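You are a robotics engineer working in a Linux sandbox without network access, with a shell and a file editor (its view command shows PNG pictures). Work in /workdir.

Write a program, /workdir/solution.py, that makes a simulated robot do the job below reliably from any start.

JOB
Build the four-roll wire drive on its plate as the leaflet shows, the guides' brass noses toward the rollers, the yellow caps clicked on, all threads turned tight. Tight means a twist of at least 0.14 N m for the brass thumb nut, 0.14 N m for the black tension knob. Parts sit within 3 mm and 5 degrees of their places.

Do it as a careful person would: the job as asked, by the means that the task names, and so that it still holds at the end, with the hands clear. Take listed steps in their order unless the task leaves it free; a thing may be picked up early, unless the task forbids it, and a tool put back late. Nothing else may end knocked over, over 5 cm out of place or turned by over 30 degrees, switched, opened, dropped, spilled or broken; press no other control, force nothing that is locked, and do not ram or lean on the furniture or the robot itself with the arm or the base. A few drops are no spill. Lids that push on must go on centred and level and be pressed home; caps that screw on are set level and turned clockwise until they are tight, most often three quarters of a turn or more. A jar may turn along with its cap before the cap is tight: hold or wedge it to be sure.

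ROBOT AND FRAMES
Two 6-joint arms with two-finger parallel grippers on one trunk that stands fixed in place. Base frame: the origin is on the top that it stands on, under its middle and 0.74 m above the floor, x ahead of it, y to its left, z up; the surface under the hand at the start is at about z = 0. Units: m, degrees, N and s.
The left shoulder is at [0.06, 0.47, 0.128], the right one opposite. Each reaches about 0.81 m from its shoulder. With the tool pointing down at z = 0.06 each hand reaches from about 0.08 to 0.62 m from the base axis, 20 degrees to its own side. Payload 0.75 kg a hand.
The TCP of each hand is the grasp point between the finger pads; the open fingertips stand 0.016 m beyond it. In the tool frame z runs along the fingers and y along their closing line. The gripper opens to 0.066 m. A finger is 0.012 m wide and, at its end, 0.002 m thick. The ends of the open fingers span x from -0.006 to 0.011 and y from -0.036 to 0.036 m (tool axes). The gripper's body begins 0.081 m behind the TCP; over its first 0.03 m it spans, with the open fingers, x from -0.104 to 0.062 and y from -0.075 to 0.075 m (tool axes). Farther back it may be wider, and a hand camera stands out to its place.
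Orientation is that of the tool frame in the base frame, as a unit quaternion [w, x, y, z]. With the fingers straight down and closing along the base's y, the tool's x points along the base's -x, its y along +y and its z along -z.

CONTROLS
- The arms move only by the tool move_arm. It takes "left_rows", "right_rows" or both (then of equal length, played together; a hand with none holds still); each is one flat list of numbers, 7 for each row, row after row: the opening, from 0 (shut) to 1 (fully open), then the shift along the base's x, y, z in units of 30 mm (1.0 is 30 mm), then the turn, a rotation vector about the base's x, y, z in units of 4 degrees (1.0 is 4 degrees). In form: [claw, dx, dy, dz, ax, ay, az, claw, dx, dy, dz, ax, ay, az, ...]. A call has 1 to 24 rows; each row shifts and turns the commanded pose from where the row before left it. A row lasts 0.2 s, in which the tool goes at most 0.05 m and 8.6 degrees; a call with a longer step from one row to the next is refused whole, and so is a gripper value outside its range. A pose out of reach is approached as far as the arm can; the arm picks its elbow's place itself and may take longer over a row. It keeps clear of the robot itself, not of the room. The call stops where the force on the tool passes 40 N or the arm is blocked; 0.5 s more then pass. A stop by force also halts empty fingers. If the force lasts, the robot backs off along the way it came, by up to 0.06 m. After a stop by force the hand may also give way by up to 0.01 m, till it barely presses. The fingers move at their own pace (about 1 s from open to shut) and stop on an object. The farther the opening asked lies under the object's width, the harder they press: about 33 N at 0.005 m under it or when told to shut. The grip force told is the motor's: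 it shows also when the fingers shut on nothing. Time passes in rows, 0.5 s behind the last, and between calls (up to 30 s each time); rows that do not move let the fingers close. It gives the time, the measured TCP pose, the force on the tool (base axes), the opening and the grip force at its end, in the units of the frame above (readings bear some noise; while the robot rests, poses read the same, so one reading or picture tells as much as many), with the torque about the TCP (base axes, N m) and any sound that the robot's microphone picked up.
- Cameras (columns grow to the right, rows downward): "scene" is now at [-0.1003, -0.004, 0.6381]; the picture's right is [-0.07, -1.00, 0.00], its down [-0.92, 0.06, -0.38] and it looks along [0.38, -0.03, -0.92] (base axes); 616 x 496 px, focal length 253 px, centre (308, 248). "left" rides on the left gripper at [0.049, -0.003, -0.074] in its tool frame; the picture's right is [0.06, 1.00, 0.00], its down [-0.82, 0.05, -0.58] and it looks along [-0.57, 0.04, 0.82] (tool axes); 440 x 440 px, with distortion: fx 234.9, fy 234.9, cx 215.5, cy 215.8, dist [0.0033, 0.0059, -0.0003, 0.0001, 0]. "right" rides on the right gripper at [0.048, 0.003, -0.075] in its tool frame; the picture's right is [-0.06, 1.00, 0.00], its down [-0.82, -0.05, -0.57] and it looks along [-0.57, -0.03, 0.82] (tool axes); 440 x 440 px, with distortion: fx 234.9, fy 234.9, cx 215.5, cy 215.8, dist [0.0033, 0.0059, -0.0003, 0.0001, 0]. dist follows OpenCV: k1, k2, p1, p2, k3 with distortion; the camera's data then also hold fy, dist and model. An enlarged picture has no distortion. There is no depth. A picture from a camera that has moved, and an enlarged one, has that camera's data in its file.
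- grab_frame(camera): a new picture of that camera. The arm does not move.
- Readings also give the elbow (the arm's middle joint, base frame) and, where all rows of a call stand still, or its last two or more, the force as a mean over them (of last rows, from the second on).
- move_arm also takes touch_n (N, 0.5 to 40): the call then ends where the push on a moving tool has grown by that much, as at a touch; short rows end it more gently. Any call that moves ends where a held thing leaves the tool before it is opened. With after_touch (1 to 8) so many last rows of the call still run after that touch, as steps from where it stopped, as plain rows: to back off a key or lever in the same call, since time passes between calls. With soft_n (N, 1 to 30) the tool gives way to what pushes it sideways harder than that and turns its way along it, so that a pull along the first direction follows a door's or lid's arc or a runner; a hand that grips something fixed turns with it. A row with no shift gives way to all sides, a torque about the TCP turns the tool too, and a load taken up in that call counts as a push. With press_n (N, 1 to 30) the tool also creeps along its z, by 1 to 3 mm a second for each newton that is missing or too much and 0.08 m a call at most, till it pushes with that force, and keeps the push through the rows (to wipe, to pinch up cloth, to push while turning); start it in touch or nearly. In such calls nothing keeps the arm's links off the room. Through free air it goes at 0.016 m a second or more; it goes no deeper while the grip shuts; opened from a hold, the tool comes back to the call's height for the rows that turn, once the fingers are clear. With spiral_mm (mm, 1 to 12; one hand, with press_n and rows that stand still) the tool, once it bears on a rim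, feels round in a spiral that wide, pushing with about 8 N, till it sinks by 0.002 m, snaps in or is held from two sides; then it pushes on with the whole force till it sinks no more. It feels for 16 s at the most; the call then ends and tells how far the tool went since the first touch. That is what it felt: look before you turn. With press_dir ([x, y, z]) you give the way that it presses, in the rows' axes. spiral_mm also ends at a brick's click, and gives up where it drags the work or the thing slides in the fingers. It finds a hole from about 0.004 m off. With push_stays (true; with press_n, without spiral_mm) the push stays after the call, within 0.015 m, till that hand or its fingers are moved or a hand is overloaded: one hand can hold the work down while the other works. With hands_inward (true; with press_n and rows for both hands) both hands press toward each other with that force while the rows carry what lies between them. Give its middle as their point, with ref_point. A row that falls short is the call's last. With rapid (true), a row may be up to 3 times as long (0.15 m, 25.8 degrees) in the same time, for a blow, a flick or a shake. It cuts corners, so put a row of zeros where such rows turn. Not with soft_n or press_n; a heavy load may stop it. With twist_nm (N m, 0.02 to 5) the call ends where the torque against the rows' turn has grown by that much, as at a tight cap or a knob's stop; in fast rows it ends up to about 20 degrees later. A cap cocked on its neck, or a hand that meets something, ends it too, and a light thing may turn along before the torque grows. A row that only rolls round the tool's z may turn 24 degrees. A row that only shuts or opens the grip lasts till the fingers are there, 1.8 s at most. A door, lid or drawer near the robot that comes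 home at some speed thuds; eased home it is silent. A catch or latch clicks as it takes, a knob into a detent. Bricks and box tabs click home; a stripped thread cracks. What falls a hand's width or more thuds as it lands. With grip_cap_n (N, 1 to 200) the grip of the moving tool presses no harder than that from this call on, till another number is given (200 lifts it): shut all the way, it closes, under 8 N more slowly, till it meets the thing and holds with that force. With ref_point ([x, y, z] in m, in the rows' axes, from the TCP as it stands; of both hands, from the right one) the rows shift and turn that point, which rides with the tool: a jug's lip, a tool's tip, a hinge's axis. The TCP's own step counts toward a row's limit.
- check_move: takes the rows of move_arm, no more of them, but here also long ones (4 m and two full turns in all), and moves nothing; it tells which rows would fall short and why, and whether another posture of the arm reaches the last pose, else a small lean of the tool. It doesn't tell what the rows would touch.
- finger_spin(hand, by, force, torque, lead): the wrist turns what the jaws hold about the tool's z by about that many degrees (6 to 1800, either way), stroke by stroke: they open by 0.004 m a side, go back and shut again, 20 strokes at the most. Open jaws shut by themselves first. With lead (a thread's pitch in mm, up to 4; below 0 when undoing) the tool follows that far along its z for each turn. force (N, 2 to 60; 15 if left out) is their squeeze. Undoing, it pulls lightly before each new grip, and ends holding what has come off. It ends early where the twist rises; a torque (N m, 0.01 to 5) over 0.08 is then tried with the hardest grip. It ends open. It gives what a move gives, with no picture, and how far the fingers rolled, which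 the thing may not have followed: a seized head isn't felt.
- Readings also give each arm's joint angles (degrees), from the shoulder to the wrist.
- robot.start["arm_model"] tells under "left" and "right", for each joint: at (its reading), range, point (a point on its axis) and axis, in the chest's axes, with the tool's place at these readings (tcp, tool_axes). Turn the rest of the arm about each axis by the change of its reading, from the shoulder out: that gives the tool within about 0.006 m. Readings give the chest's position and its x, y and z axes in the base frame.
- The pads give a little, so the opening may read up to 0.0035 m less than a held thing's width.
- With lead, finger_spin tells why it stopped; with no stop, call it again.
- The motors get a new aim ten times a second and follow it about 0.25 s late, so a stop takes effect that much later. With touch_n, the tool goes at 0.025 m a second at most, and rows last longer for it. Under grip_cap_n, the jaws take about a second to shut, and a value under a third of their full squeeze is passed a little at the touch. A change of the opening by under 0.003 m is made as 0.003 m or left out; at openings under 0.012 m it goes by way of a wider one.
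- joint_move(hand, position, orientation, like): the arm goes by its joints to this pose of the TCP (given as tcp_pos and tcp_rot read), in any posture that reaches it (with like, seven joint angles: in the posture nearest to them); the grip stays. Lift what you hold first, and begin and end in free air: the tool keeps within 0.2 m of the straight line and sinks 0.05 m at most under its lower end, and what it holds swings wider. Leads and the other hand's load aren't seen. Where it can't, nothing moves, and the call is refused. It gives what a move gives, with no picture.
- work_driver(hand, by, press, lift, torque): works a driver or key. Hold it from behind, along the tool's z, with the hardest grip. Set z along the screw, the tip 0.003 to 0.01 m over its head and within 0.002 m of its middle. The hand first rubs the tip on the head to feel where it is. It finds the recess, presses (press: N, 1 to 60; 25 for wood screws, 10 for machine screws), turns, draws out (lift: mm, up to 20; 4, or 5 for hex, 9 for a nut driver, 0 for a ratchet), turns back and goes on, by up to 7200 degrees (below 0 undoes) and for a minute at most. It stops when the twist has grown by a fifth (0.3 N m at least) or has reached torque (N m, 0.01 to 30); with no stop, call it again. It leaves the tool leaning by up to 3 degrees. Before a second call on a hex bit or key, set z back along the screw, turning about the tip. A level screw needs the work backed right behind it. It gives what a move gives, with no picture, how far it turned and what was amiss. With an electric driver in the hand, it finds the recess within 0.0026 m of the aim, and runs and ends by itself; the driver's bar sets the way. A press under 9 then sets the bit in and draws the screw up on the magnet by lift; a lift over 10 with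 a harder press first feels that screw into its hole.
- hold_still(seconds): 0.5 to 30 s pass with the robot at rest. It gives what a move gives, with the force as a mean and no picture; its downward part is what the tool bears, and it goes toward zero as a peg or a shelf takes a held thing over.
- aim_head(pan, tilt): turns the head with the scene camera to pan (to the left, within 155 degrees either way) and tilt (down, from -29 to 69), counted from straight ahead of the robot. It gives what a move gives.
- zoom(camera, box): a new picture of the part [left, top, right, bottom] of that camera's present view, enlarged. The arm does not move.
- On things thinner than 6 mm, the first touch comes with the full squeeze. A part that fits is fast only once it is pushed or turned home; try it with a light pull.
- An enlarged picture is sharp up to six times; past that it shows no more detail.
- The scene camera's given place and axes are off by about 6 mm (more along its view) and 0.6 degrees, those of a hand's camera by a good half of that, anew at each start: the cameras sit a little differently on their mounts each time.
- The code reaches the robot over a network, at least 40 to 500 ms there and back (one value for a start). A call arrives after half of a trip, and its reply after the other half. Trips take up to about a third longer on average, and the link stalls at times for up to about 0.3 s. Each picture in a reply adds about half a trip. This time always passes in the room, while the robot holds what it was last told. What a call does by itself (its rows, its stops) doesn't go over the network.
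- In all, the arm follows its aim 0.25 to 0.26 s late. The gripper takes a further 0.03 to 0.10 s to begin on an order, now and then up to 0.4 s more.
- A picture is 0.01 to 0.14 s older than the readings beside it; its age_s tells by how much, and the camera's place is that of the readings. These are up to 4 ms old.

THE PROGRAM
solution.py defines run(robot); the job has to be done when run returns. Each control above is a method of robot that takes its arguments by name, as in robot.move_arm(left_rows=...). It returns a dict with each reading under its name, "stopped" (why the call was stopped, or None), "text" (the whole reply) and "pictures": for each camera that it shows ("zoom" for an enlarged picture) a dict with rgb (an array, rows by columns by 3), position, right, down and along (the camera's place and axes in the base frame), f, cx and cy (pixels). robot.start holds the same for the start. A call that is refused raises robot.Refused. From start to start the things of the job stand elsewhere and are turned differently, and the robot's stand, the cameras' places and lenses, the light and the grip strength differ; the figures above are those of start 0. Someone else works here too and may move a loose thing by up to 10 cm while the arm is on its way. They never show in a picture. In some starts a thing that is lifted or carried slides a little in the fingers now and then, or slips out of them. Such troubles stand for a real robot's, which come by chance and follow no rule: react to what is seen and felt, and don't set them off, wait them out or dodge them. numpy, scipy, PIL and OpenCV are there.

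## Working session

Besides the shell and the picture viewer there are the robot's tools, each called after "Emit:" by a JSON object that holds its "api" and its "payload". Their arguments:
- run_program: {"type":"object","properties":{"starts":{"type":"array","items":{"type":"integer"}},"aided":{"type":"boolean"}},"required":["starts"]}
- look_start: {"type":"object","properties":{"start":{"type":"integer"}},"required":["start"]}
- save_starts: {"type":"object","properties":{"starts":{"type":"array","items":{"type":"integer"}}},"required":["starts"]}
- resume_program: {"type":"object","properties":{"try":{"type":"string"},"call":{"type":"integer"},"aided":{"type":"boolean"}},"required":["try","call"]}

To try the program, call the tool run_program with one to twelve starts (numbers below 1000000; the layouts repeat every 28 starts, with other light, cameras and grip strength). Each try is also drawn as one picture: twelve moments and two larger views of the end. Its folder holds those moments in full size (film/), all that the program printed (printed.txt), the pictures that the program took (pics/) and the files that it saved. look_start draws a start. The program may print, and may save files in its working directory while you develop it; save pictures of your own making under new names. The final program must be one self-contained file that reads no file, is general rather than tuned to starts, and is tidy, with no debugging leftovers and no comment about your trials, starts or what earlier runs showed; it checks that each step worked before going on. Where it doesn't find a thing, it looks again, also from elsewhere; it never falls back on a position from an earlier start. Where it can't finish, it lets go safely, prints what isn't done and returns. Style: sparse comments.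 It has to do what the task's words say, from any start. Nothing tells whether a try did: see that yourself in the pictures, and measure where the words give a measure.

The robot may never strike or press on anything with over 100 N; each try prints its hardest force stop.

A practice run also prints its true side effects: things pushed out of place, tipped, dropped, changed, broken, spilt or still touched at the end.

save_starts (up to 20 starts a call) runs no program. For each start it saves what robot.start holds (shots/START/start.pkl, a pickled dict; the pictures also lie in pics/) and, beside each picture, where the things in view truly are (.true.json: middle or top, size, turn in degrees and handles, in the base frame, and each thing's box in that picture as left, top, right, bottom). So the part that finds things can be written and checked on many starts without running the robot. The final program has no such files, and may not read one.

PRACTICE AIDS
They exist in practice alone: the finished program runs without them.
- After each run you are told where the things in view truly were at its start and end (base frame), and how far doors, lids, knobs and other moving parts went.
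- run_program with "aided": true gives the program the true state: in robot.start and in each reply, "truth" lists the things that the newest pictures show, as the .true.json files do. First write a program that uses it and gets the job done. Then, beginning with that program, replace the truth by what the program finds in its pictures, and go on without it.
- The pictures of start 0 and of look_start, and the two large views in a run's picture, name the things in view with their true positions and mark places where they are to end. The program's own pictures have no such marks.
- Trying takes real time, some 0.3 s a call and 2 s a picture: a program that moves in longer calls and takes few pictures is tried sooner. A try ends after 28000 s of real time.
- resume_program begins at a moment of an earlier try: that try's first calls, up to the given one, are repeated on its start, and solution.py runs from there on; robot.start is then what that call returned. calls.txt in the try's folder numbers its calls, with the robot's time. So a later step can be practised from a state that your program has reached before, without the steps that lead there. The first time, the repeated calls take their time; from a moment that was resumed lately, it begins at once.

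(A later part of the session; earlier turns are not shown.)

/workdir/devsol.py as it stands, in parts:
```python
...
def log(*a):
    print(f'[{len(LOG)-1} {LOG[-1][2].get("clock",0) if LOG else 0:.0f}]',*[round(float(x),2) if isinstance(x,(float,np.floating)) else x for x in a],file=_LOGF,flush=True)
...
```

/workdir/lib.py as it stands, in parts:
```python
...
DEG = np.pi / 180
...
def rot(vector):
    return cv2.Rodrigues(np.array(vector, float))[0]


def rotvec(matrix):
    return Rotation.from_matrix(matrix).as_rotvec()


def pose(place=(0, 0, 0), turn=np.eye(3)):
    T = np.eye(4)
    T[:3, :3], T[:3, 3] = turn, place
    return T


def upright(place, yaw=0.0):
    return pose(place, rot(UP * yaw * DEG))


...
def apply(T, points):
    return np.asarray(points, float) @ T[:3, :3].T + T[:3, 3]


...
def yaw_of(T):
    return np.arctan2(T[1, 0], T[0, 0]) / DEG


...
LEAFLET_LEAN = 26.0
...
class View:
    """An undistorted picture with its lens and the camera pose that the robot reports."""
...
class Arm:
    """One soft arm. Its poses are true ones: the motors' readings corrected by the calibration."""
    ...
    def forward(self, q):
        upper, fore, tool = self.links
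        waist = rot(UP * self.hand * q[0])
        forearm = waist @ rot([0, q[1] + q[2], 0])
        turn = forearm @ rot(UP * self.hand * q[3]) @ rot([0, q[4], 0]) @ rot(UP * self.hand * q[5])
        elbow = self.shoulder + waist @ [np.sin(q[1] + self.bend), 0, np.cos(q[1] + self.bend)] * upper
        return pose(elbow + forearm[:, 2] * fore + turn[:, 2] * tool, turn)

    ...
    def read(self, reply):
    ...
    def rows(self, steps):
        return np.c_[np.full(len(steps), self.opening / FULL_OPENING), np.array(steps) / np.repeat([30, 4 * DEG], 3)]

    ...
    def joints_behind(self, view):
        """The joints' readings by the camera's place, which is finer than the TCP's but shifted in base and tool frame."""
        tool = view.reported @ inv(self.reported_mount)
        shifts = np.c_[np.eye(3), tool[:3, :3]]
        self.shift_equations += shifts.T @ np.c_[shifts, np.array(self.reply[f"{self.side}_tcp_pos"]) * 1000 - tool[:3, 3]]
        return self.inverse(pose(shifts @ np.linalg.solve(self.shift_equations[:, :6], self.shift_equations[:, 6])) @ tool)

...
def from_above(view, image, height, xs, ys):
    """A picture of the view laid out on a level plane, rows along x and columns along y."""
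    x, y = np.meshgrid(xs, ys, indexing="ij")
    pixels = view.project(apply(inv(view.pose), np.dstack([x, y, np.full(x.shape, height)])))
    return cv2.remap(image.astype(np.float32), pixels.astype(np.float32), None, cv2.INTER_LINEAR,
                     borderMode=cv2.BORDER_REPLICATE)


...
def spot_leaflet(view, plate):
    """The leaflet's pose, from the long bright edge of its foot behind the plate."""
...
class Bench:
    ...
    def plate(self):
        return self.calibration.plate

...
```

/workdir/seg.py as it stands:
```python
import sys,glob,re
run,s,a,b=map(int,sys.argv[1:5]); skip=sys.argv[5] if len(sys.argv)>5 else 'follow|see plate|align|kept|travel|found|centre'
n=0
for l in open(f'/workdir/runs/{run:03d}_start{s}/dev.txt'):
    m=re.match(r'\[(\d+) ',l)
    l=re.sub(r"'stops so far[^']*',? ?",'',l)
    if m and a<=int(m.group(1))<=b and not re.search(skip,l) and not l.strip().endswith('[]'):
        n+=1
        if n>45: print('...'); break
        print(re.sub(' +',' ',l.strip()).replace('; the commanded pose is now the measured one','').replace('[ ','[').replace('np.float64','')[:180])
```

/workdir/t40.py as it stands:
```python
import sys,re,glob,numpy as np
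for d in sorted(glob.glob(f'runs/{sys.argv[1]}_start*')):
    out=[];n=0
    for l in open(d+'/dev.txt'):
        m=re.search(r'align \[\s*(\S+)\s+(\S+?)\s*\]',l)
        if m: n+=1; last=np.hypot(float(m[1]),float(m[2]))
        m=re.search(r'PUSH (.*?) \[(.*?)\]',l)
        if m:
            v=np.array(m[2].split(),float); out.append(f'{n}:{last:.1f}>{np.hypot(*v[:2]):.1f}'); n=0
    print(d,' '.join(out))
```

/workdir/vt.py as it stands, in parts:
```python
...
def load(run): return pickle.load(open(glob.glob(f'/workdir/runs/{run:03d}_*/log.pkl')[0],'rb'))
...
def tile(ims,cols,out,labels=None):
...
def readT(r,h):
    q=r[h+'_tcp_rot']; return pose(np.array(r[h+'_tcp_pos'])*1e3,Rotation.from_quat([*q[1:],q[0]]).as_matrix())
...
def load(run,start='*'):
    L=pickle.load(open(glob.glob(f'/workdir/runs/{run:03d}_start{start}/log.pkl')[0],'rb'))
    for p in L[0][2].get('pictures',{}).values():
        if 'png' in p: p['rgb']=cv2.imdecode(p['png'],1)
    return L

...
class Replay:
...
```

View /workdir/v/a.png

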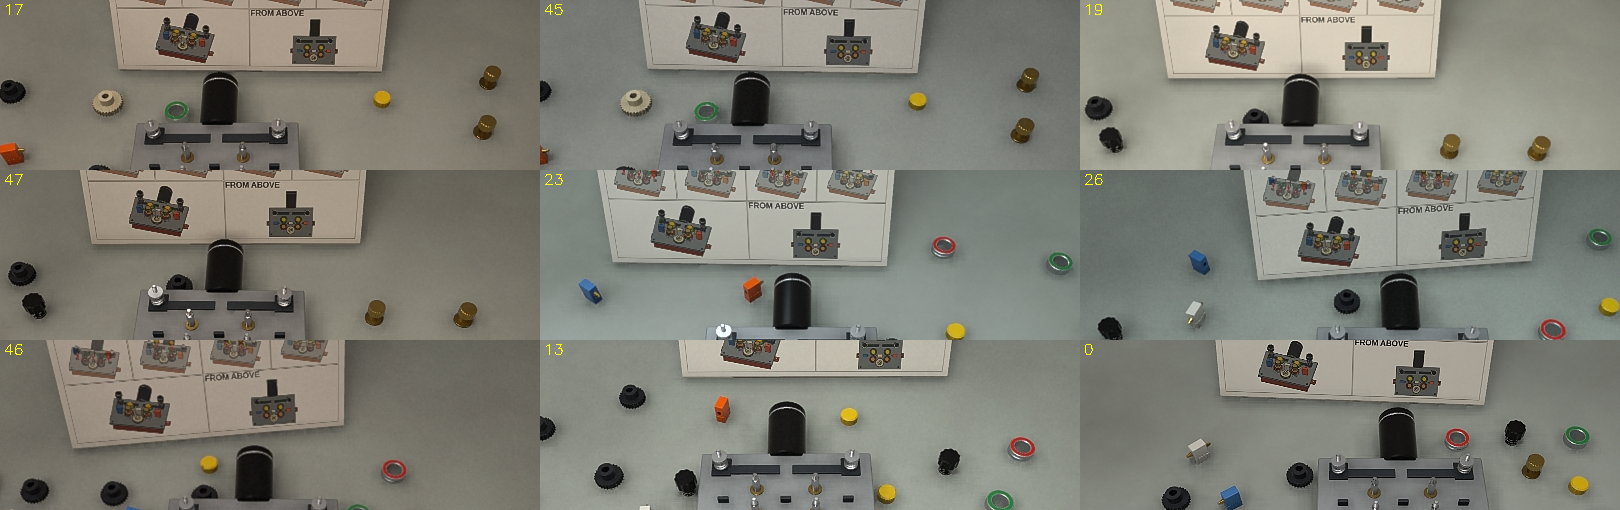

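```bash
cd /workdir && cat > t63.py <<'E'
from vt import *
R=pickle.load(open('wides.pkl','rb'))
def V(p):
    v=View(p); v.pose=v.reported; return v
def spot2(view, plate):
    xs, ys = plate[0, 3] + np.arange(140, 380, 2.0), np.arange(-480, 480, 2.0)
    image = np.log(from_above(view, view.smooth, 0, xs, ys) + 5)
    warmth = image[..., 0] - image[..., 1]
    warmth = np.clip(warmth - np.median(warmth), 0, 0.05)
    matches = []
    for yaw in np.arange(-10, 10.1, 0.5):
        sheet = np.zeros((61, 241), np.float32)
        corners = apply(upright((30, 120, 0), yaw), [(0, -105, 0), (0, 105, 0), (50, 115, 0), (50, -115, 0)])
        cv2.fillConvexPoly(sheet, np.round(corners[:, 1::-1]).astype(np.int32), 1.0)
        _, score, _, (j, i) = cv2.minMaxLoc(cv2.matchTemplate(warmth, sheet, cv2.TM_CCOEFF_NORMED))
        matches.append((score, xs[i + 30], ys[j + 120], yaw))
    s, x, y, yaw = max(matches)
    return upright((x, y, 0), yaw) @ pose(turn=rot([0, LEAFLET_LEAN * DEG, 0])),s,warmth
ims=[]
for s in sorted(R,key=lambda s:(s%28,s)):
    run,s,p,P=R[s]; v=V(p); T=spot_leaflet(v,P); U,sc,w=spot2(v,P)
    print(s,round(U[0,3]-P[0,3]),(U-T)[:2,3].round(),round(yaw_of(U)-yaw_of(T),1),round(sc,2),end=' | ')
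    if s in (17,23,26,46,13,0,19,47): ims.append(np.dstack([(w*5000).astype('u1')[::-1,::-1]]*3))
tile(ims,2,'a')
E
python t63.py
```

```text
0 230 [0. 0.] 0.0 0.87 | 1 238 [-2.  4.] 0.0 0.89 | 29 238 [-4.  4.] 0.0 0.87 | 2 260 [-2. -2.] 0.0 0.92 | 30 268 [ 0. -2.] 0.0 0.9 | 3 250 [-2. -4.] 0.5 0.9 | 31 242 [0. 2.] 0.0 0.85 | 4 256 [ 0. -2.] 0.5 0.92 | 32 254 [-2.  2.] 0.0 0.93 | 5 254 [0. 2.] 0.0 0.88 | 33 250 [0. 0.] 0.0 0.88 | 6 258 [-2. -2.] 0.0 0.91 | 34 262 [-2. -2.] 0.0 0.9 | 7 248 [0. 2.] 0.0 0.88 | 35 246 [-2.  4.] 0.5 0.91 | 8 240 [-2. -4.] 0.0 0.86 | 36 246 [-2. -2.] 0.5 0.88 | 9 254 [-2.  2.] 0.0 0.87 | 37 260 [-2.  2.] -1.0 0.86 | 10 254 [-2.  2.] 0.0 0.91 | 38 258 [-2. -2.] 0.5 0.92 | 11 240 [-2. -2.] 0.0 0.85 | 39 242 [ 0. -2.] 0.5 0.85 | 12 256 [-2. -2.] -1.0 0.87 | 40 256 [-2. -2.] 0.0 0.88 | 13 278 [-2.  8.] 0.5 0.9 | 41 266 [-2.  0.] 0.0 0.9 | 14 246 [-2.  0.] 0.0 0.91 | 42 244 [0. 2.] 0.0 0.9 | 15 256 [-2.  0.] 0.0 0.84 | 43 252 [ 0. -2.] 0.0 0.81 | 16 252 [-4.  0.] 0.0 0.91 | 44 254 [-2.  2.] 0.0 0.91 | 17 216 [-148.  -52.] 0.0 0.78 | 45 218 [-150.  -26.] 0.0 0.81 | 18 228 [-2.  0.] 0.0 0.87 | 46 222 [-8. 42.] 0.0 0.86 | 19 202 [-144.  -28.] 0.0 0.85 | 47 204 [-148.  -44.] 0.0 0.81 | 20 242 [-2.  4.] 0.0 0.85 | 21 254 [0. 2.] 0.0 0.86 | 49 250 [-2.  2.] 0.0 0.9 | 22 242 [-2.  0.] -0.5 0.89 | 23 224 [-138.   10.] 0.0 0.86 | 24 238 [-2. -2.] 0.0 0.9 | 25 250 [-2. -2.] 0.0 0.85 | 26 216 [-136.   -8.] 0.0 0.88 | 27 244 [-2.  0.] 0.0 0.89 | 
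```

```bash
cd /workdir && grep -H 'TROUBLE' runs/0[23]*/dev.txt | grep -v 'runs/02[0-3]' | sed 's/runs.//; s/.dev.txt//; s/; the commanded.*//; s/TROUBLE//; s/arm did not get there: stopped in//' | awk -F: '{k=$1; c[k]++; if(c[k]<=4) print}' | cut -c1-150 | head -90
```

```text
024_start3:[56 0]  outer no plan
024_start3:[81 0]  outer no plan
024_start3:[107 0]  outer no plan
024_start3:[164 0]  the cream drive gear is not between the fingers
024_start5:[54 0]  outer no plan
024_start5:[67 164]  outer the right  row 5 (right hand): the force on the tool passed its limit at 41 N (the readings are from after the stop)
024_start5:[99 0]  outer no plan
024_start5:[126 0]  outer no plan
024_start9:[53 0]  outer no plan
024_start9:[87 202]  outer the right  row 6 (right hand): the held thing left the tool
024_start9:[111 276]  outer the fingers missed the black hub gear
024_start9:[130 334]  outer the left  row 11 (left hand): the held thing left the tool
025_start1:[168 0]  outer no plan
025_start1:[246 0]  no plan
025_start1:[248 707]  no plan
025_start1:[250 710]  no plan
025_start3:[99 0]  no plan
025_start3:[101 247]  no plan
025_start3:[103 250]  no plan
025_start3:[131 0]  outer no plan
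025_start5:[175 0]  outer no plan
025_start5:[189 504]  outer the left arm did not get there: out of reach
027_start0:[209 347]  red feed roller (front left) the right  row 5 (right hand): the held thing left the tool
027_start11:[106 181]  black hub gear (front right) the right  row 4 (right hand): the held thing left the tool
027_start11:[195 344]  black hub gear (rear right) the fingers missed the black hub gear
027_start11:[342 555]  green pressure roller (rear right) the right  row 6 (right hand): the held thing left the tool
027_start14:[362 585]  blue inlet guide (left) the left  row 5 (left hand): the held thing left the tool
027_start14:[460 0]  orange outlet guide (right) no orange outlet guide was found within reach
027_start14:[513 0]  orange outlet guide (right) no orange outlet guide was found within reach
027_start14:[566 0]  orange outlet guide (right) no orange outlet guide was found within reach
027_start15:[642 1212]  brass thumb nut (front right) the brass thumb nut (front right) could not be lined up
027_start18:[114 201]  black hub gear (rear left) the left  row 5 (left hand): the held thing left the tool
030_start21:[207 0]  red feed roller (front left) the red feed roller (front left) did not go onto its peg
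030_start21:[284 0]  green pressure roller (rear left) the green pressure roller (rear left) did not go onto its peg
030_start21:[465 602]  yellow axle cap (rear left) the right  row 19 (right hand): the held thing left the tool
030_start22:[264 0]  red feed roller (front right) the red feed roller (front right) did not go onto its peg
031_start24:[142 277]  black hub gear (rear left) the fingers missed the black hub gear
031_start24:[193 380]  black hub gear (rear right) the fingers missed the black hub gear
031_start24:[208 420]  black hub gear (rear right) the fingers missed the black hub gear
031_start24:[224 460]  black hub gear (rear right) the fingers missed the black hub gear
031_start25:[785 1272]  black tension knob (right) the black tension knob (right) did not catch its thread
031_start26:[154 245]  black hub gear (rear right) the fingers missed the black hub gear
031_start26:[196 312]  black hub gear (rear right) the black hub gear (rear right) could not be lined up
031_start26:[222 337]  black hub gear (rear right) the black hub gear (rear right) could not be lined up
031_start43:[167 303]  black hub gear (rear right) the left  row 5 (left hand): the held thing left the tool
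031_start43:[203 476]  black hub gear (rear right) the right arm did not get there: out of reach
031_start43:[257 737]  black hub gear (rear right) the left  row 7 (left hand): the held thing left the tool
031_start43:[475 0]  white middle guide (middle) the white middle guide (middle) did not go home
031_start49:[153 298]  black hub gear (rear right) the left  row 5 (left hand): the held thing left the tool
031_start49:[207 0]  black hub gear (rear right) the hand did not get over the black hub gear
031_start49:[251 0]  black hub gear (rear right) the black hub gear (rear right) did not go onto its peg
031_start49:[313 894]  red feed roller (front right) the right  row 6 (right hand): the held thing left the tool
032_start24:[132 244]  black hub gear (front right) the black hub gear (front right) could not be lined up
032_start24:[304 516]  green pressure roller (rear left) the right  row 5 (right hand): the held thing left the tool
032_start24:[318 545]  green pressure roller (rear left) the right  row 6 (right hand): the held thing left the tool
032_start30:[379 583]  orange outlet guide (right) the left arm did not get there: out of reach
032_start30:[414 0]  orange outlet guide (right) the orange outlet guide (right) did not stay in its place
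032_start32:[209 386]  red feed roller (front right) the right  row 6 (right hand): the held thing left the tool
032_start32:[225 416]  red feed roller (front right) the right  row 6 (right hand): the held thing left the tool
033_start38:[338 0]  white middle guide (middle) the white middle guide (middle) did not go onto its peg
033_start38:[410 608]  blue inlet guide (left) the blue inlet guide (left) could not be lined up
033_start39:[123 0]  black hub gear (front right) the black hub gear (front right) did not go onto its peg
033_start39:[125 220]  black hub gear (front right) the black hub gear has slid in the fingers
033_start39:[224 402]  black hub gear (rear right) the right  row 5 (right hand): the held thing left the tool
033_start41:[93 144]  black hub gear (front right) the left  row 4 (left hand): the held thing left the tool
033_start46:[181 290]  black hub gear (rear right) the left  row 7 (left hand): the held thing left the tool
033_start46:[246 0]  black hub gear (rear right) no black hub gear was found within reach
033_start46:[299 0]  black hub gear (rear right) no black hub gear was found within reach
033_start46:[352 0]  black hub gear (rear right) no black hub gear was found within reach
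```

```bash
cd /workdir && cat src/d_arm.py; cat exp/tip.py; cat mk.sh
```

```text
# ---------------------------------------------------------------- arms

FULL_OPENING = 66.0
FINGERTIP = 16.0
OUT_OF_REACH = "out of reach"
LEAST_FOLD = 8 * DEG  # an elbow that has gone through straight does not come back
LEARNING = np.array([0.3, 0.35, 0.3, 0.15, 0.15, 0.2])
STIFFNESS = np.array([205, 205, 205, 60, 60, 60]) * 1000.0

# Points on the gripper in the tool frame: the box that the robot keeps off the arm's stand; its rail, camera and bracket.
HAND_BOX = np.array([(x, y, z) for x in (-20, 32) for y in range(-62, 63, 31) for z in (-72, -126, -180)]
                    + [(x, y, FINGERTIP) for x in (-2, 8) for y in (-40, 40)])
HAND = np.array([(x, y, -81) for x in (-30, 30) for y in range(-75, 76, 25)]
                + [(x, y, z) for x, z in ((48, -70), (70, -62), (70, -110)) for y in (-18, 0, 18)]
                + [(x, y, z) for x in (-104, -65) for y in (-50, 0, 50) for z in (-81, -140)], float)


class Trouble(Exception):
    """A step went wrong in a way that a fresh attempt may mend."""


class Arm:
    """One soft arm. Its poses are true ones: the motors' readings corrected by the calibration."""

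    def __init__(self, robot, side, sounds):
        start = robot.start
        model = start["arm_model"][side]
        chest = np.array(start["chest position"])
        shoulder, elbow, wrist = (np.array(model["point"])[[1, 3, 5]] + chest) * 1000
        tcp = (model["tcp"] + chest) * 1000
        self.robot, self.side, self.hand = robot, side, 1 if side == "right" else -1
        self.shoulder, self.sounds = shoulder, sounds
        self.links = [np.linalg.norm(b - a) for a, b in ((shoulder, elbow), (elbow, wrist), (wrist, tcp))]
        outward = rot(UP * self.hand * model["at"][0] * DEG)[:, 0]
        self.bend = np.arctan2((elbow - shoulder) @ outward, (elbow - shoulder)[2]) - model["at"][1] * DEG
        tool = pose(tcp, Rotation.from_matrix(np.array(model["tool_axes"]).T).as_matrix())
        self.reported_mount = inv(tool) @ View(start["pictures"][side]).reported
        self.mount = self.reported_mount
        self.errors = np.zeros(9)
        self.aim = tool
        self.park = tool_at((300, shoulder[1], 200), 0)
        self.learnt_lags = np.zeros((2, 6))
        self.shift_equations = 0.04 * np.eye(6, 7)
        self.opening = FULL_OPENING
        self.refused = []
        self.read(start)
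        self.joints_behind(View(start["pictures"][side]))

    def forward(self, q):
        upper, fore, tool = self.links
        waist = rot(UP * self.hand * q[0])
        forearm = waist @ rot([0, q[1] + q[2], 0])
        turn = forearm @ rot(UP * self.hand * q[3]) @ rot([0, q[4], 0]) @ rot(UP * self.hand * q[5])
        elbow = self.shoulder + waist @ [np.sin(q[1] + self.bend), 0, np.cos(q[1] + self.bend)] * upper
        return pose(elbow + forearm[:, 2] * fore + turn[:, 2] * tool, turn)

    def inverse(self, T):
        upper, fore, tool = self.links
        wrist = T[:3, 3] - T[:3, 2] * tool - self.shoulder
        swing = np.arctan2(wrist[1], wrist[0])
        fold = np.arccos(np.clip((wrist @ wrist - upper ** 2 - fore ** 2) / (2 * upper * fore), -1, np.cos(LEAST_FOLD)))
        rise = np.arctan2(np.hypot(*wrist[:2]), wrist[2]) - np.arctan2(fore * np.sin(fold), upper + fore * np.cos(fold))
        R = (rot(UP * swing) @ rot([0, rise + fold, 0])).T @ T[:3, :3]
        return np.array([self.hand * swing, rise - self.bend, fold + self.bend, self.hand * np.arctan2(R[1, 2], R[0, 2]),
                         np.arccos(np.clip(R[2, 2], -1, 1)), self.hand * np.arctan2(R[2, 1], -R[2, 0])])

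    def misreading(self, q, errors=None):
        """How far the joints truly stand from their readings: fixed offsets and sag under gravity."""
        errors = self.errors if errors is None else errors
        upper, fore, tool = np.sin([q[1] + self.bend, q[1] + q[2], q[1] + q[2] + q[4]])
        sag = [0, errors[6] * (upper + fore - 1.5), errors[7] * (fore - 1), 0, errors[8] * tool, 0]
        return (errors[:6] + sag) * DEG

    def true_pose(self, q, errors=None):
        return self.forward(q + self.misreading(q, errors))

    def joints_for(self, T):
        q = self.inverse(T)
        return q - self.misreading(q - self.misreading(q))

    @property
    def tool(self):
        return self.true_pose(self.q)

    def ease(self, T):
        """Roughly the degrees by which a pose keeps off the stretched arm, the joints' limits and the robot's body."""
        if any(are_near(T, refused, 10, 6) for refused in self.refused):
            return -9.0
        q = self.joints_for(T) / DEG
        fold = min(q[2], self.inverse(T)[2] / DEG) - self.bend / DEG
        as_read = self.forward(q * DEG)
        box = apply(as_read, HAND_BOX)
        out = np.hypot(*(box - self.shoulder)[:, :2].T)
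        off_stand = min(np.maximum(out - radius, box[:, 2] - top).min() for radius, top in ((106, 116), (60, 200)))
        off_pole = np.hypot(*apply(as_read, HAND)[:, :2].T).min() - 36
        return min(fold - 12, 168 - q[2], 67 - q[1], q[1] + 70, 121 - q[4], q[4] - 15, 168 - abs(q[5]),
                   100 - abs(q[3]), 130 - abs(q[0]), off_stand / 2, off_pole / 2)

    def bearing(self, place):
        """Direction and distance of a place from the shoulder, seen from above."""
        x, y = np.asarray(place)[:2] - self.shoulder[:2]
        return np.arctan2(y, x) / DEG, np.hypot(x, y)

    def out_at(self, direction, distance, height):
        return np.r_[self.shoulder[:2] + distance * np.array([np.cos(direction * DEG), np.sin(direction * DEG)]), height]

    def jacobian(self, q, point=(0, 0, 0)):
        here = apply(self.forward(q), point)
        return np.array([apply(self.forward(q + step), point) - here for step in 1e-5 * np.eye(6)]).T / 1e-5

    def lags(self, q):
        """Where friction and weight leave each joint beside its command: after turning down, and up."""
        load = self.bearing(self.forward(q)[:, 3])[1] / 500
        droop = np.array([0, 1.2 * load, 0.45, 0, 0, 0])
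        slack = np.array([0.28, 0.3 + 0.42 * load, 0.45, 0.12, 0.15, 0.28])
        return np.array([droop + slack, droop - slack]) * DEG + self.learnt_lags

    def resting(self, q):
        """The command under which the joints stay at q without strain."""
        return q - self.lags(q).mean(0)

    def read(self, reply):
        self.reply = reply
        self.sounds += re.findall(r"snap|pop|crack", " ".join(re.findall(r"heard:.*", reply.get("text", ""))))
        q = np.array(reply[f"{self.side}_joint angles"])[[0, 1, 3, 4, 5, 6]] * DEG
        tcp = np.array(reply[f"{self.side}_tcp_pos"]) * 1000
        self.q = q + np.linalg.pinv(self.jacobian(q)) @ (tcp - self.forward(q)[:3, 3])
        self.width = reply[f"{self.side}_width"] * 1000
        self.twist = reply[f"{self.side}_moment"][2]
        self.force = np.array(reply[f"{self.side}_ft_force"]) #D

    def rows(self, steps):
        return np.c_[np.full(len(steps), self.opening / FULL_OPENING), np.array(steps) / np.repeat([30, 4 * DEG], 3)]

    def steps(self, commands):
        """The shifts and turns that lead from the present command through these joint commands."""
        poses = [self.aim, *map(self.forward, commands)]
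        return [np.r_[(b - a)[:3, 3], rotvec(b[:3, :3] @ a[:3, :3].T)] for a, b in zip(poses, poses[1:])]

    def reaches(self, T):
        """Whether the arm can come down to a pose; near its limits the robot is asked."""
        if self.ease(T) > 12:
            return True
        start, end = (self.joints_for(self.aloft(T, 180)) for T in (self.tool, T))
        way_down = [self.resting(self.joints_for(raised(T, height))) for height in (40, 0)]
        rows = self.rows(self.steps([*np.linspace(start, end, 6), *way_down]))
        verdict = self.robot.check_move(**{f"{self.side}_rows": rows.ravel().tolist()})["text"]
        if re.search(r"fall short: row [\d, ]*[78]", verdict) and "other arm" not in verdict:
            log('REFUSED', self.side, T[:3, 3], self.ease(T), verdict[:130]) #D
            self.refused.append(T)
            return False
        return True

    def play(self, steps, **options):
        """Plays steps as rows; gives the reason if the arm did not get through them."""
        for batch in np.array_split(self.rows(steps), (len(steps) + 23) // 24):
            self.read(self.robot.move_arm(**{f"{self.side}_rows": batch.ravel().tolist()}, **options))
            if self.reply["stopped"] or OUT_OF_REACH in self.reply["text"]:
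                self.aim = self.forward(self.resting(self.q))
                return self.reply["stopped"] or OUT_OF_REACH
        return None

    def send(self, commands):
        """Plays joint commands as rows, cutting up those that are too long for one."""
        steps = []
        for step in self.steps(commands):
            pieces = int(max(np.linalg.norm(step[:3]) / 49, np.linalg.norm(step[3:]) / (8.5 * DEG))) + 1
            steps += [step / pieces] * pieces
        self.aim = self.forward(commands[-1])
        reason = self.play(steps)
        if reason == OUT_OF_REACH:
            self.refused.append(self.true_pose(commands[-1] + self.lags(commands[-1]).mean(0)))
        if reason:
            raise Trouble(f"the {self.side} arm did not get there: {reason}")

    def follow(self, path, free=True):
        """Leads the joints that have to move along a path, each command ahead by its lag, and relaxes them at the end."""
        commands, way, start, before, held = [], np.zeros(6), self.q, self.q, self.inverse(self.aim)
        for q in path:
            moving = np.abs(q - before) > 0.03 * DEG
            way, before = np.where(moving, np.sign(q - before), way), np.where(moving, q, before)
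            down, up = self.lags(q)
            commands.append(np.select([way < 0, way > 0], [q - down, q - up], held))
        self.send(commands + 2 * commands[-1:] + [np.where(way, self.resting(q), held)])
        if free:
            stuck = np.abs(self.q - start) < 0.3 * np.abs(q - start) - 0.03 * DEG
            lesson = LEARNING * (1 + 1.5 * stuck) * np.clip(self.q - q, -0.3 * DEG, 0.3 * DEG)
            self.learnt_lags = np.clip(self.learnt_lags + lesson * [way < 0, way > 0], -0.6 * DEG, 0.6 * DEG)
        log('   follow', self.side, len(path), 'q', (self.q / DEG).round(0), 'way', way, 'lag', (self.q - commands[-1]) / DEG, 'dq', (self.q - q) / DEG, 'err', self.forward(self.q)[:3, 3] - self.forward(q)[:3, 3]) #D

    def glide(self, *poses, speed=42.0, free=True):
        """Moves by the joints through the poses at so many mm a row, slowing down at the end."""
        path, start = [], self.q
        for goal in poses:
            end = self.joints_for(goal)
            knots = [self.forward(start + (end - start) * share) for share in np.linspace(0, 1, 7)]
            steps = np.array([step_of(inv(a) @ b) for a, b in zip(knots, knots[1:])]).reshape(6, 2, 3)
            count = int((np.linalg.norm(steps, axis=2) * 6 / [speed, 7.5 * DEG]).max()) + 1
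            path += [start + (end - start) * share for share in np.arange(1, count + 1) / count]
            stride, start = (end - start) / count, end
        self.follow(path[:-1] + [end - 0.25 * stride, end], free)

    def inch(self, shift, point, spin=0.0, run_up=False):
        """Shifts a point of the tool a little, by the shoulder and the wrist, whose joints stick the least."""
        step = np.zeros(6)
        step[[1, 3, 4]] = np.linalg.solve(self.jacobian(self.q, point)[:, [1, 3, 4]], shift)
        step[5] = -self.hand * spin * DEG
        step[np.abs(step) < np.array([0, 0.06, 0, 0.08, 0.08, 0.4]) * DEG] = 0
        too_short = (np.abs(step) < 0.27 * DEG) * [0, 0, 0, 1, 1, 0]
        back = -np.sign(step) * too_short * 0.6 * DEG
        self.follow([self.q + step + back] * (2 if run_up and back.any() else 0) + [self.q + step])

    def sinking(self, point):
        """How a point of the tool moves for each mm that the shoulder alone lowers it."""
        way = self.jacobian(self.q, point)[:, 1]
        return way / -way[2]

    def sink(self, depth, point):
        """Lowers a point of the tool by the shoulder alone, so that no other joint can jerk it aside."""
        step = np.eye(6)[1] * depth / -self.jacobian(self.q, point)[2, 1]
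        self.follow([self.q + step * share for share in np.linspace(0, 1, int(abs(depth) / 4) + 2)[1:]], free=False)

    def press(self, force, point, wiggle=0.0):
        """Pushes straight down with a point of the tool, circling by so many mm meanwhile, and relaxes again."""
        down, up = self.lags(self.q)
        rest = self.resting(self.q)
        strain = -force * self.jacobian(self.q, point)[2] / STIFFNESS
        strain[1:3] += (down - up)[1:3] / 2
        phases = np.arange(10 if wiggle else 0) * np.pi / 4
        circle = np.outer(np.cos(phases), np.eye(6)[3]) + np.outer(np.sin(phases), np.eye(6)[4])
        self.send([rest + 0.5 * strain, rest + strain, *(rest + strain + circle * wiggle / self.links[2]),
                   rest + strain, rest + strain])
        self.relax()

    def relax(self):
        self.send([self.resting(self.q)])

    @property
    def roll(self):
        """The wrist's roll in degrees, growing clockwise."""
        return self.hand * self.inverse(self.aim)[5] / DEG

    def roll_to(self, roll, **options):
        """Rolls the wrist alone; gives the reason if it stopped short."""
        by = roll - self.roll
        count = int(abs(by) / 20) + 1
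        self.aim = self.aim @ upright((0, 0, 0), by)
        return self.play([np.r_[0, 0, 0, self.aim[:3, 2] * by * DEG / count]] * count, **options)

    def aloft(self, T, height):
        """A pose raised to at least this height, leaning where the arm would fall short."""
        T = raised(T, max(0.0, height - T[2, 3]))
        sideways = rot(UP * self.bearing(T[:3, 3])[0] * DEG)[:, 1]
        leaning = [pose(T[:3, 3], rot(-sideways * lean * DEG) @ T[:3, :3]) for lean in (0, 3, -3, 6, -6, 10, -10, 15, 20)]
        return max(leaning, key=lambda T: min(self.ease(T), 4))

    def back_off(self, height):
        """Lifts the hand from wherever a stop has left its command, and takes the command up again."""
        turn = rotvec(self.aloft(raised(self.tool, height), 0)[:3, :3] @ self.tool[:3, :3].T)
        self.play([np.r_[UP * height, turn] / 6] * 6)
        self.jump(self.aloft(self.tool, 0))

    def jump(self, T):
        """Goes by the joints to a pose in free air, which also makes the command known exactly."""
        q = self.resting(self.joints_for(T))
        aim = self.forward(q)
        x, y, z, w = Rotation.from_matrix(aim[:3, :3]).as_quat()
        self.read(self.robot.joint_move(hand=self.side, position=(aim[:3, 3] / 1000).tolist(), orientation=[w, x, y, z],
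                                        like=np.insert(q / DEG, 2, 0).tolist()))
        self.aim = aim

    def grip(self, opening):
        self.opening = opening
        self.send([self.inverse(self.aim)])

    def joints_behind(self, view):
        """The joints' readings by the camera's place, which is finer than the TCP's but shifted in base and tool frame."""
        tool = view.reported @ inv(self.reported_mount)
        shifts = np.c_[np.eye(3), tool[:3, :3]]
        self.shift_equations += shifts.T @ np.c_[shifts, np.array(self.reply[f"{self.side}_tcp_pos"]) * 1000 - tool[:3, 3]]
        return self.inverse(pose(shifts @ np.linalg.solve(self.shift_equations[:, :6], self.shift_equations[:, 6])) @ tool)

    def look(self, middle=(220, 220), size=440):
        """A picture of a square of the hand camera's view, with the camera's true pose."""
        left, top = (int(np.clip(c - size / 2, 0, 440 - size)) for c in middle)
        reply = self.robot.zoom(camera=self.side, box=[left, top, left + size, top + size])
        view = View(reply["pictures"]["zoom"])
        view.q = self.q = self.joints_behind(view)
        view.pose = self.tool @ self.mount
        view.fingers = [(fingers(self.width), inv(self.mount))]
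        return view



def run(robot):
    robot=Proxy(robot)
    try:
        j=Job(robot); b=j.bench; b.set_up()
        for seat in [SEATS[k] for k in (9,10,14,16,11)]:
          try:
            j.tried.clear(); b.upset.clear()
            j.fetch(seat); arm=j.arm
            T=raised(arm.tool,55-arm.tool[2,3])
            opts=[T@pose(turn=rot(np.array(v)*DEG)) for v in ((50,0,0),(-50,0,0))]
            opts=[raised(o,max(0,12-clearance(b.obstacles(),apply(o,HAND)))) for o in opts]
            arm.glide(raised(T,40),max(opts,key=lambda o:min(arm.ease(o),5)-o[2,3]/50))
            j.load=None; arm.grip(60); arm.glide(raised(T,90))
            b.upset.add(seat.kind); j.travel(arm,arm.park); b.survey()
            log('TIPPED',seat.name,[(p.stance.is_lying,p.middle,round(p.score,2)) for p in b.parts if p.kind is seat.kind],{str((t['centre'],t.get('tilt'))) for e in LOG[-3:] for t in e[2].get('truth',[]) if t['name']==seat.kind.name})
            pk=j.picks
            for attempt in range(3):
                try:
                    if attempt: j.recover()
                    if not j.load and any(p.stance.is_lying and p.kind is seat.kind for p in b.parts):
                        keep=[p.middle for p in b.parts if p.kind is seat.kind and not p.stance.is_lying]
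                        j.picks=lambda p:{} if any(p.distance(m)<15 for m in keep) else pk(p)
                    j.take_for(seat); log('RIGHTED',seat.name); break
                except Trouble as t: log('TROUBLE',t)
            j.picks=pk
            if j.load: j.set_down(seat)
          except Trouble as t: log('TROUBLE outer',t); j.recover()
        log('DONE')
    except Exception: log(traceback.format_exc())
    finally: dump()
#!/bin/bash
# lib.py: offline library; dev.py: logging build; final.py: tidy build
cd /workdir; cat src/[a-y]_*.py > lib.py; cat lib.py exp/dev.py > devsol.py; grep -v '#D$' lib.py | cat -s > /dev/null; python - <<'P'
import re
s=''.join(l for l in open('/workdir/lib.py') if not l.rstrip().endswith('#D'))
s=re.sub(r'\n{4,}','\n\n\n',s)
open('/workdir/final.py','w').write(s)
compile(s,'final','exec')
P
```

```bash
cd /workdir && cat t50.py; cat ed.py; python seg.py 33 38 325 345 | head -30; python seg.py 33 38 385 412 'follow|see plate|kept|travel|found|centre' | head -30
```

```text
from vt import *
import sys
from multiprocessing import Pool
def go(a):
    run,s,ki=a
    L,j=replay(run,s); b=j.bench; kind=KINDS[ki]; k=[i for i,x in enumerate(SEATS) if x.kind is kind][0]
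    b.mounted=SEATS[:k]; b.parts=[]
    solid=[Obstacle(plate_solids(UP)[i][0],b.plate) for i in (0,1,4)]+[Obstacle(c,np.eye(4)) for c,_ in b.stands]
    rng=np.random.default_rng(s); n=0; bad=[]; edge=0; tot=0
    while n<120:
        p=np.array([rng.uniform(0,b.plate[0,3]+210),rng.uniform(-480,480),0]); c=clearance(solid,p[None],100)
        if c<max(kind.grip_width/2,15)+10 or np.hypot(*p[:2])<95 or np.hypot(*(p-b.plate[:3,3])[:2])>470: continue
        tot+=1
        if c>50: continue
        n+=1; part=Part(kind.standing,upright(p,rng.uniform(0,360))); b.upset=set()
        if j.picks(part): continue
        b.upset={kind}
        if j.picks(part): edge+=1
        else: bad.append(p[:2].round().astype(int).tolist())
    return s,b.plate[:2,3].round(),kind.name,tot,edge,bad
for r in Pool(2).imap(go,[(27,s,k) for s in (14,15,17) for k in (1,2,6,7,8)]): print(*r)
import os; os.chdir('/workdir')
def sub(f,a,b):
    f='src/'+[n for n in os.listdir('src') if f in n][0]
    s=open(f).read(); assert s.count(a)==1,(f,a,s.count(a)); open(f,'w').write(s.replace(a,b))
def between(f,a,b,new):
    f='src/'+[n for n in os.listdir('src') if f in n][0]
    s=open(f).read(); assert s.count(a)==1,(f,a,s.count(a)); i=s.index(a); j=s.index(b,i) if b else len(s); open(f,'w').write(s[:i]+new+s[j:])
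[334 510] PUSH white middle guide (middle) [-2.18 -1.59 10.49 -0.31 0.39 0.2 ] [0.4 -0.1 0.8]
[336 515] WIGGLE 2 [-1.89 -1.77 10.39 -0.29 0.4 0.45] [-0.9 1.1 0.1]
[337 0] hold 7 0.77 276 [-0.72 -0.26 0.64 -0.12 -0.29 -0.04] width 12.6
[338 0] ENTERED 10 [-1.67 -1.85 10.35 -0.43 0.53 0.45] [-0.9 1.1 0.1]
[338 0] TROUBLE white middle guide (middle) the white middle guide (middle) did not go onto its peg
[342 0] hold 7 0.7 249 [-0.64 -0.19 0.32 -0.03 -0.31 0.12] width 12.6
[385 0] hold 1 0.83 232 [-0.6 -0.16 0.92 -0.26 -0.29 0.07] width 21.8
[389 0] align [1.2 -0.78] 9.31 -0.23
[391 0] align [0.46 2.07] 5.82 0.09
[393 0] align [0.33 2.25] 6.21 0.08
[395 0] align [0.17 2.43] 6.49 0.08
[397 0] align [0. 2.64] 6.79 0.08
[399 0] align [0.86 1.6 ] 6.86 -0.07
[401 0] align [0.71 1.7 ] 7.11 -0.06
[403 0] align [0.6 1.76] 7.41 -0.08
[405 0] align [0.48 1.82] 7.63 -0.07
[407 0] align [0.42 1.93] 7.66 -0.08
[409 0] align [0.4 1.87] 7.73 -0.08
[410 608] TROUBLE blue inlet guide (left) the blue inlet guide (left) could not be lined up
```

```bash
cd /workdir && python seg.py 33 38 386 400 'see plate|kept|travel|found|centre' | head -30; python seg.py 32 24 112 124 'see plate|kept|travel|found|centre' | head -30;  python t40.py 033 | tail -12
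```

```text
[387 584] follow left 23 q [66. 12. 100. -9. 63. -109.] way [-1. 1. 1. -1. -1. 1.] lag [0.28 0.2 0.52 -0.03 0.08 0.11] dq [0.11 -0.2 0.45 -0.1 -0.14 0.5 ] err [-1.25 1.39 -0.79]
[389 0] align [1.2 -0.78] 9.31 -0.23
[390 587] follow left 3 q [66. 12. 100. -9. 62. -109.] way [0. 1. 0. -1. -1. 0.] lag [0.13 0.42 0.97 0.15 0.08 0.03] dq [0.09 0.08 -0.28 0.09 -0.11 -0.19] err [-0.08 -2.12 0.83]
[391 0] align [0.46 2.07] 5.82 0.09
[392 589] follow left 1 q [66. 12. 100. -9. 62. -109.] way [0. 0. 0. -1. 1. 0.] lag [0.13 1.02 0.91 0.15 -0.12 0.03] dq [0.12 0.12 -0.24 0.08 -0.13 0.09] err [-0.3 -2.05 0.36]
[393 0] align [0.33 2.25] 6.21 0.08
[394 591] follow left 1 q [65. 12. 100. -9. 62. -109.] way [0. 0. 0. -1. 1. 0.] lag [0.11 0.99 0.88 0.14 -0.2 0.03] dq [0.1 0.1 -0.21 0.05 -0.19 0.08] err [-0.12 -2.02 0.39]
[395 0] align [0.17 2.43] 6.49 0.08
[396 593] follow left 1 q [65. 12. 100. -9. 62. -109.] way [0. 0. 0. -1. 1. 0.] lag [0.1 0.95 0.88 0.12 -0.35 0.03] dq [0.09 0.11 -0.2 0.03 -0.31 0.08] err [0.15 -2.29 0.33]
[397 0] align [0. 2.64] 6.79 0.08
[398 596] follow left 3 q [65. 12. 100. -9. 63. -109.] way [0. 0. 0. -1. 1. 0.] lag [0.12 0.98 0.81 0.22 0.01 0.03] dq [0.13 0.14 -0.25 0.13 0.09 0.09] err [-0.77 -1.46 0.18]
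[399 0] align [0.86 1.6 ] 6.86 -0.07
[400 598] follow left 1 q [65. 12. 100. -9. 62. -109.] way [0. 0. 0. -1. 1. 0.] lag [0.09 0.97 0.79 0.23 -0.1 0.03] dq [0.11 0.13 -0.18 0.12 -0.03 0.1 ] err [-0.65 -1.43 -0.09]
[112 219] follow left 3 q [71. 41. 52. 4. 68. -3.] way [0. 1. 0. -1. 0. 0.] lag [0.01 0.79 0.45 0.05 0.43 -0.28] dq [0.07 0.22 -0.05 -0.01 0.32 -0. ] err [-0.99 0.68 -2.34]
[113 0] align [0.96 -1.13] 2.55 0.0
[114 221] follow left 3 q [71. 41. 52. 4. 67. -3.] way [0. 0. 0. -1. -1. 0.] lag [-0. 1.52 0.45 0.14 0.26 -0.28] dq [0.02 0.01 -0.02 0.08 -0.08 -0.04] err [-0.34 -0.48 0.12]
[115 0] align [0.58 0.6 ] 3.14 0.0
[116 224] follow left 3 q [71. 41. 52. 4. 68. -3.] way [0. 0. 0. -1. 1. 0.] lag [0.02 1.46 0.65 0.09 0.02 -0.18] dq [0.05 -0. 0.1 0.02 0.09 0.08] err [-0.76 0.43 -0.7 ]
[117 0] align [0.79 -0.45] 2.22 0.0
[118 227] follow left 3 q [71. 41. 52. 4. 67. -3.] way [0. 0. 0. -1. -1. 0.] lag [-0.01 1.5 0.71 0.19 -0.02 -0.18] dq [0.02 0.04 0.04 0.12 -0.35 0. ] err [-0.25 -1.12 -0.3 ]
[119 0] align [0.26 1.05] 2.39 0.0
[120 229] follow left 3 q [71. 41. 52. 4. 68. -3.] way [0. 0. 0. -1. 1. 0.] lag [0.01 1.48 0.68 0.03 0.47 -0.18] dq [0.05 0.03 -0.08 -0.06 0.53 -0. ] err [-0.88 1.25 -0.44]
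[121 0] align [0.67 -1.49] 1.71 0.0
[122 232] follow left 1 q [71. 41. 52. 4. 67. -3.] way [0. -1. 0. 0. -1. 0.] lag [-0.01 2.28 0.46 0.09 0.19 -0.18] dq [0.01 0.26 -0.3 0.07 -0.09 -0.01] err [0.1 -1.34 -0.68]
[123 0] align [0.2 1.71] 4.05 0.0
[124 234] follow left 3 q [71. 41. 52. 5. 68. -3.] way [0. 0. 0. -1. 1. 0.] lag [-0.01 1.61 0.44 0.42 0.38 -0.18] dq [0.02 0.02 -0.1 0.35 0.39 -0.03] err [-1.55 0.44 0.03]
runs/033_start35 3:0.3>0.2 8:0.3>0.2 2:0.3>0.3 2:0.4>0.2 4:0.3>0.3 4:0.5>0.4 3:0.5>1.8 5:0.6>0.9 10:0.6>0.5 4:0.3>0.8 5:0.1>0.5 2:0.5>0.4 4:0.5>0.3 2:0.4>0.2 4:0.2>0.4 4:0.5>0.1 4:0.4>0.8 3:0.4>0.7
runs/033_start36 8:0.6>0.1 3:0.5>0.2 2:0.5>0.6 7:0.7>0.3 2:0.5>0.2 2:0.5>0.8 4:0.2>0.6 3:0.4>0.3 2:0.3>0.3 8:0.9>0.4 6:0.5>0.4 6:0.6>0.3 10:0.1>0.2 3:0.1>0.4 2:0.2>0.4 3:0.3>0.4 2:0.2>0.9 7:0.5>0.7
runs/033_start37 4:0.4>0.2 5:0.5>0.3 5:0.4>0.4 5:0.4>0.2 3:0.3>0.7 2:0.1>0.9 8:0.8>0.4 4:0.2>0.4 6:0.5>1.4 2:0.2>1.2 2:0.3>0.8 5:0.6>0.6 2:0.1>0.3 9:0.4>0.6 4:0.2>0.5 5:0.6>0.3 3:0.3>0.8 4:0.5>0.9
runs/033_start38 5:0.2>1.0 6:0.7>1.0 8:0.6>0.5 4:0.3>0.5 2:0.4>0.4 2:0.4>0.4 2:0.5>0.1 5:0.5>0.7 7:0.5>0.6 11:1.5>2.7 9:1.0>2.2 18:0.6>1.5 7:0.7>0.5 7:0.1>0.1 4:0.5>0.4 4:0.4>0.3 5:0.3>0.9 4:0.3>1.0 7:0.4>1.1
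runs/033_start39 2:0.4>0.6 8:0.7>0.3 7:0.8>0.5 5:0.5>0.3 8:0.4>1.2 1:0.3>0.3 3:0.5>0.5 4:0.5>0.7 3:0.3>0.8 7:0.3>2.4 2:0.1>0.7 4:0.6>0.7 4:0.5>1.0 6:0.5>0.5 2:0.4>0.2 2:0.5>0.5 4:0.5>0.1 4:0.5>1.3 2:0.3>1.5
runs/033_start40 2:0.3>0.4 5:0.6>0.3 7:0.8>0.1 8:0.8>0.3 2:0.5>0.4 3:0.1>0.7 8:0.3>0.5 2:0.1>0.4 6:0.7>0.3 3:0.3>0.5 4:0.6>0.4 3:0.5>0.6 3:0.5>0.6 3:0.1>0.5 2:0.4>0.6 4:0.2>0.3 3:0.5>1.2 2:0.4>1.2
runs/033_start41 5:0.6>0.1 2:0.1>0.2 6:0.7>0.1 5:0.5>0.4 2:0.4>0.2 3:0.5>0.6 9:1.0>0.4 2:0.2>0.3 2:0.2>0.9 7:0.6>0.7 3:0.3>0.6 6:0.4>0.3 4:0.2>0.2 4:0.3>0.3 3:0.4>0.5 4:0.2>0.5 8:0.6>0.3 8:0.4>0.8
runs/033_start42 6:0.6>0.6 6:0.7>0.1 2:0.5>0.1 6:0.7>0.3 4:0.4>0.3 4:0.3>0.4 9:0.7>0.3 2:0.5>1.2 5:0.5>0.5 5:0.5>0.9 5:0.5>0.5 2:0.3>0.5 4:0.5>0.2 7:0.4>0.3 3:0.3>0.9 4:0.5>0.3 4:0.6>0.9 2:0.4>0.9
runs/033_start44 3:0.5>0.4 3:0.3>0.1 5:0.5>0.7 2:0.3>0.6 9:0.1>0.1 5:0.3>0.8 1:0.4>0.5 5:0.6>0.3 2:0.3>0.8 9:0.9>1.0 2:0.4>0.5 6:0.5>0.9 3:0.4>0.2 5:0.5>0.6 2:0.5>0.3 3:0.1>0.7 5:0.3>1.1 2:0.5>0.9
runs/033_start45 10:0.6>0.4 3:0.5>0.1 6:0.5>0.1 2:0.5>0.2 4:0.2>0.2 5:0.6>0.6 10:0.9>0.8 5:0.6>0.3 3:0.5>0.5 9:1.1>0.7 10:1.2>0.8 6:0.7>0.3 4:0.4>1.7 6:0.7>0.4 6:0.4>0.2 2:0.3>0.2 3:0.4>0.5 7:0.2>1.2
runs/033_start46 11:1.4>0.7 7:0.3>0.5 7:0.3>0.1 5:0.6>0.3
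runs/033_start47 1:0.4>0.4 3:0.5>0.2 5:0.6>0.2 2:0.4>0.2 3:0.0>0.4 7:0.6>0.4 2:0.1>0.7 5:0.6>0.1 3:0.4>2.3 2:0.1>1.7 2:0.5>0.3 3:0.3>0.5 5:0.5>0.4 5:0.4>0.3 7:0.8>0.2 2:0.4>0.5 2:0.3>0.8 3:0.3>2.2
```

```bash
cd /workdir && cat > t64.py <<'E'
from vt import *
import sys
for s,side in ((38,'left'),(38,'right'),(45,'left'),(47,'left'),(36,'left')):
    L=load(33,s); arm=Arm(Replay(L),side,[]); rows=[]
    for i,(n,k,r) in enumerate(L):
        if n=='zoom' and k['camera']==side:
            kk=i-1
            while side+'_width' not in L[kk][2]: kk-=1
            arm.read(L[kk][2]); q=arm.q
            P=r['pictures']['zoom']; ax=np.array([P[k] for k in ("right","down","along")],float).T
            class v: reported=pose(np.array(P['position'])*1e3,Rotation.from_matrix(ax).as_matrix())
            qc=arm.joints_behind(v); T=readT(L[kk][2],side)
            rows.append([i,q[5]/DEG,*((q-qc)/DEG),*(T-arm.forward(qc))[:3,3],*rotvec(T[:3,:3]@arm.forward(qc)[:3,:3].T)/DEG])
    R=np.array(rows); print(s,side,len(R),'rms',np.sqrt((R[:,2:]**2).mean(0)))
    if (s,side)==(38,'left'): print(R[::5])
E
python t64.py
```

```text
38 left 150 rms [0.05 0.18 0.31 0.11 0.36 0.09 0.24 0.28 0.19 0.2  0.12 0.05]
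[[   7.      0.     -0.05    0.19   -0.29    0.12    0.33   -0.09    0.03   -0.03   -0.07    0.1     0.23   -0.05]
 [  30.    -13.2    -0.07    0.18   -0.18    0.05    0.29   -0.22    0.19    0.05   -0.13    0.28    0.01   -0.11]
 [  42.     -5.2    -0.01    0.2    -0.31    0.03    0.3    -0.1     0.05   -0.33   -0.07    0.08    0.18   -0.11]
 [  55.     -4.7    -0.07    0.16   -0.27    0.07    0.31   -0.06    0.33    0.      0.01    0.09    0.08   -0.  ]
 [  67.      2.1    -0.01    0.1    -0.12    0.01    0.17    0.03    0.04   -0.02   -0.11    0.08    0.09    0.08]
 [  76.    -24.1     0.01    0.19   -0.3    -0.04    0.36   -0.05    0.09   -0.13    0.02    0.27    0.1     0.06]
 [  87.    -25.3     0.      0.14   -0.24   -0.01    0.33   -0.06   -0.     -0.02    0.      0.1     0.08   -0.04]
 [ 101.    -38.8     0.02    0.14   -0.25   -0.08    0.3    -0.04    0.08    0.05    0.05    0.14    0.08    0.09]
 [ 110.     24.2    -0.01    0.15   -0.22    0.06    0.2    -0.08   -0.08   -0.16   -0.27    0.09    0.08    0.  ]
 [ 122.     24.2    -0.02    0.13   -0.25   -0.01    0.33   -0.12    0.11    0.23    0.07    0.08    0.09   -0.02]
 [ 133.    -41.4     0.04    0.22   -0.4    -0.07    0.77   -0.03   -0.87    0.72    0.      0.45    0.29   -0.08]
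 [ 145.     31.6    -0.05    0.09   -0.14    0.08    0.18   -0.07    0.13    0.02   -0.01    0.09    0.07   -0.03]
 [ 156.     31.6    -0.01    0.11   -0.19    0.06    0.16   -0.07    0.08   -0.3    -0.02    0.04    0.1     0.02]
 [ 310.    -18.4     0.05    0.08   -0.13   -0.06    0.21    0.04   -0.13   -0.11    0.03    0.1     0.07   -0.08]
 [ 319.    -24.3    -0.01    0.18   -0.33    0.02    0.35   -0.04    0.12   -0.18    0.15    0.1     0.04    0.02]
 [ 329.    -24.3    -0.02    0.21   -0.39    0.01    0.39   -0.04    0.23   -0.23    0.14    0.2     0.08   -0.04]
 [ 342.    -24.4    -0.04    0.16   -0.29    0.06    0.34   -0.08    0.14   -0.03    0.1     0.17    0.12    0.09]
 [ 351.    -24.4    -0.04    0.18   -0.34   -0.      0.43   -0.11    0.27    0.15    0.19    0.18    0.15    0.06]
 [ 365.    -24.2    -0.02    0.17   -0.29   -0.01    0.32   -0.07    0.25   -0.06   -0.01    0.23    0.05    0.08]
 [ 377.      3.     -0.08    0.14   -0.09    0.09    0.09   -0.12   -0.06   -0.15    0.08    0.13    0.02    0.09]
 [ 391.   -109.2     0.12    0.14   -0.18   -0.24    0.26    0.09   -0.02   -0.14   -0.03    0.25   -0.11   -0.01]
 [ 401.   -109.2     0.12    0.14   -0.15   -0.25    0.25    0.1    -0.05    0.03   -0.2     0.34   -0.12   -0.02]
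 [ 414.   -109.4     0.07    0.14   -0.24   -0.21    0.34    0.06    0.24   -0.05    0.26    0.31   -0.03   -0.02]
 [ 423.   -109.2     0.12    0.13   -0.22   -0.25    0.36    0.11    0.01   -0.01    0.21    0.24   -0.05    0.08]
 [ 436.   -108.7     0.15    0.14   -0.19   -0.21    0.28    0.17   -0.3    -0.22   -0.02    0.33   -0.05    0.02]
 [ 449.    101.9    -0.01   -0.      0.03   -0.01   -0.01   -0.06    0.05    0.19   -0.13   -0.01   -0.08   -0.06]
 [ 459.    -21.2    -0.05    0.34   -0.73    0.08    0.66   -0.1     0.15    0.09    0.43    0.16    0.14   -0.01]
 [ 472.    -21.2     0.      0.31   -0.59   -0.05    0.43   -0.04    0.26   -0.25   -0.03    0.25    0.14    0.07]
 [ 719.     29.7     0.01    0.03   -0.05   -0.01    0.03   -0.03    0.02   -0.15   -0.02    0.02    0.07   -0.06]
 [ 732.     -5.     -0.      0.19   -0.29    0.02    0.27   -0.05    0.19   -0.37   -0.      0.11    0.06   -0.03]]
38 right 132 rms [0.05 0.07 0.11 0.1  0.14 0.05 0.2  0.25 0.25 0.1  0.13 0.05]
45 left 203 rms [0.05 0.05 0.08 0.11 0.1  0.13 0.22 0.2  0.19 0.09 0.11 0.05]
47 left 149 rms [0.05 0.06 0.09 0.11 0.11 0.07 0.16 0.18 0.16 0.08 0.09 0.05]
36 left 150 rms [0.03 0.04 0.06 0.05 0.07 0.09 0.16 0.19 0.16 0.07 0.06 0.05]
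```

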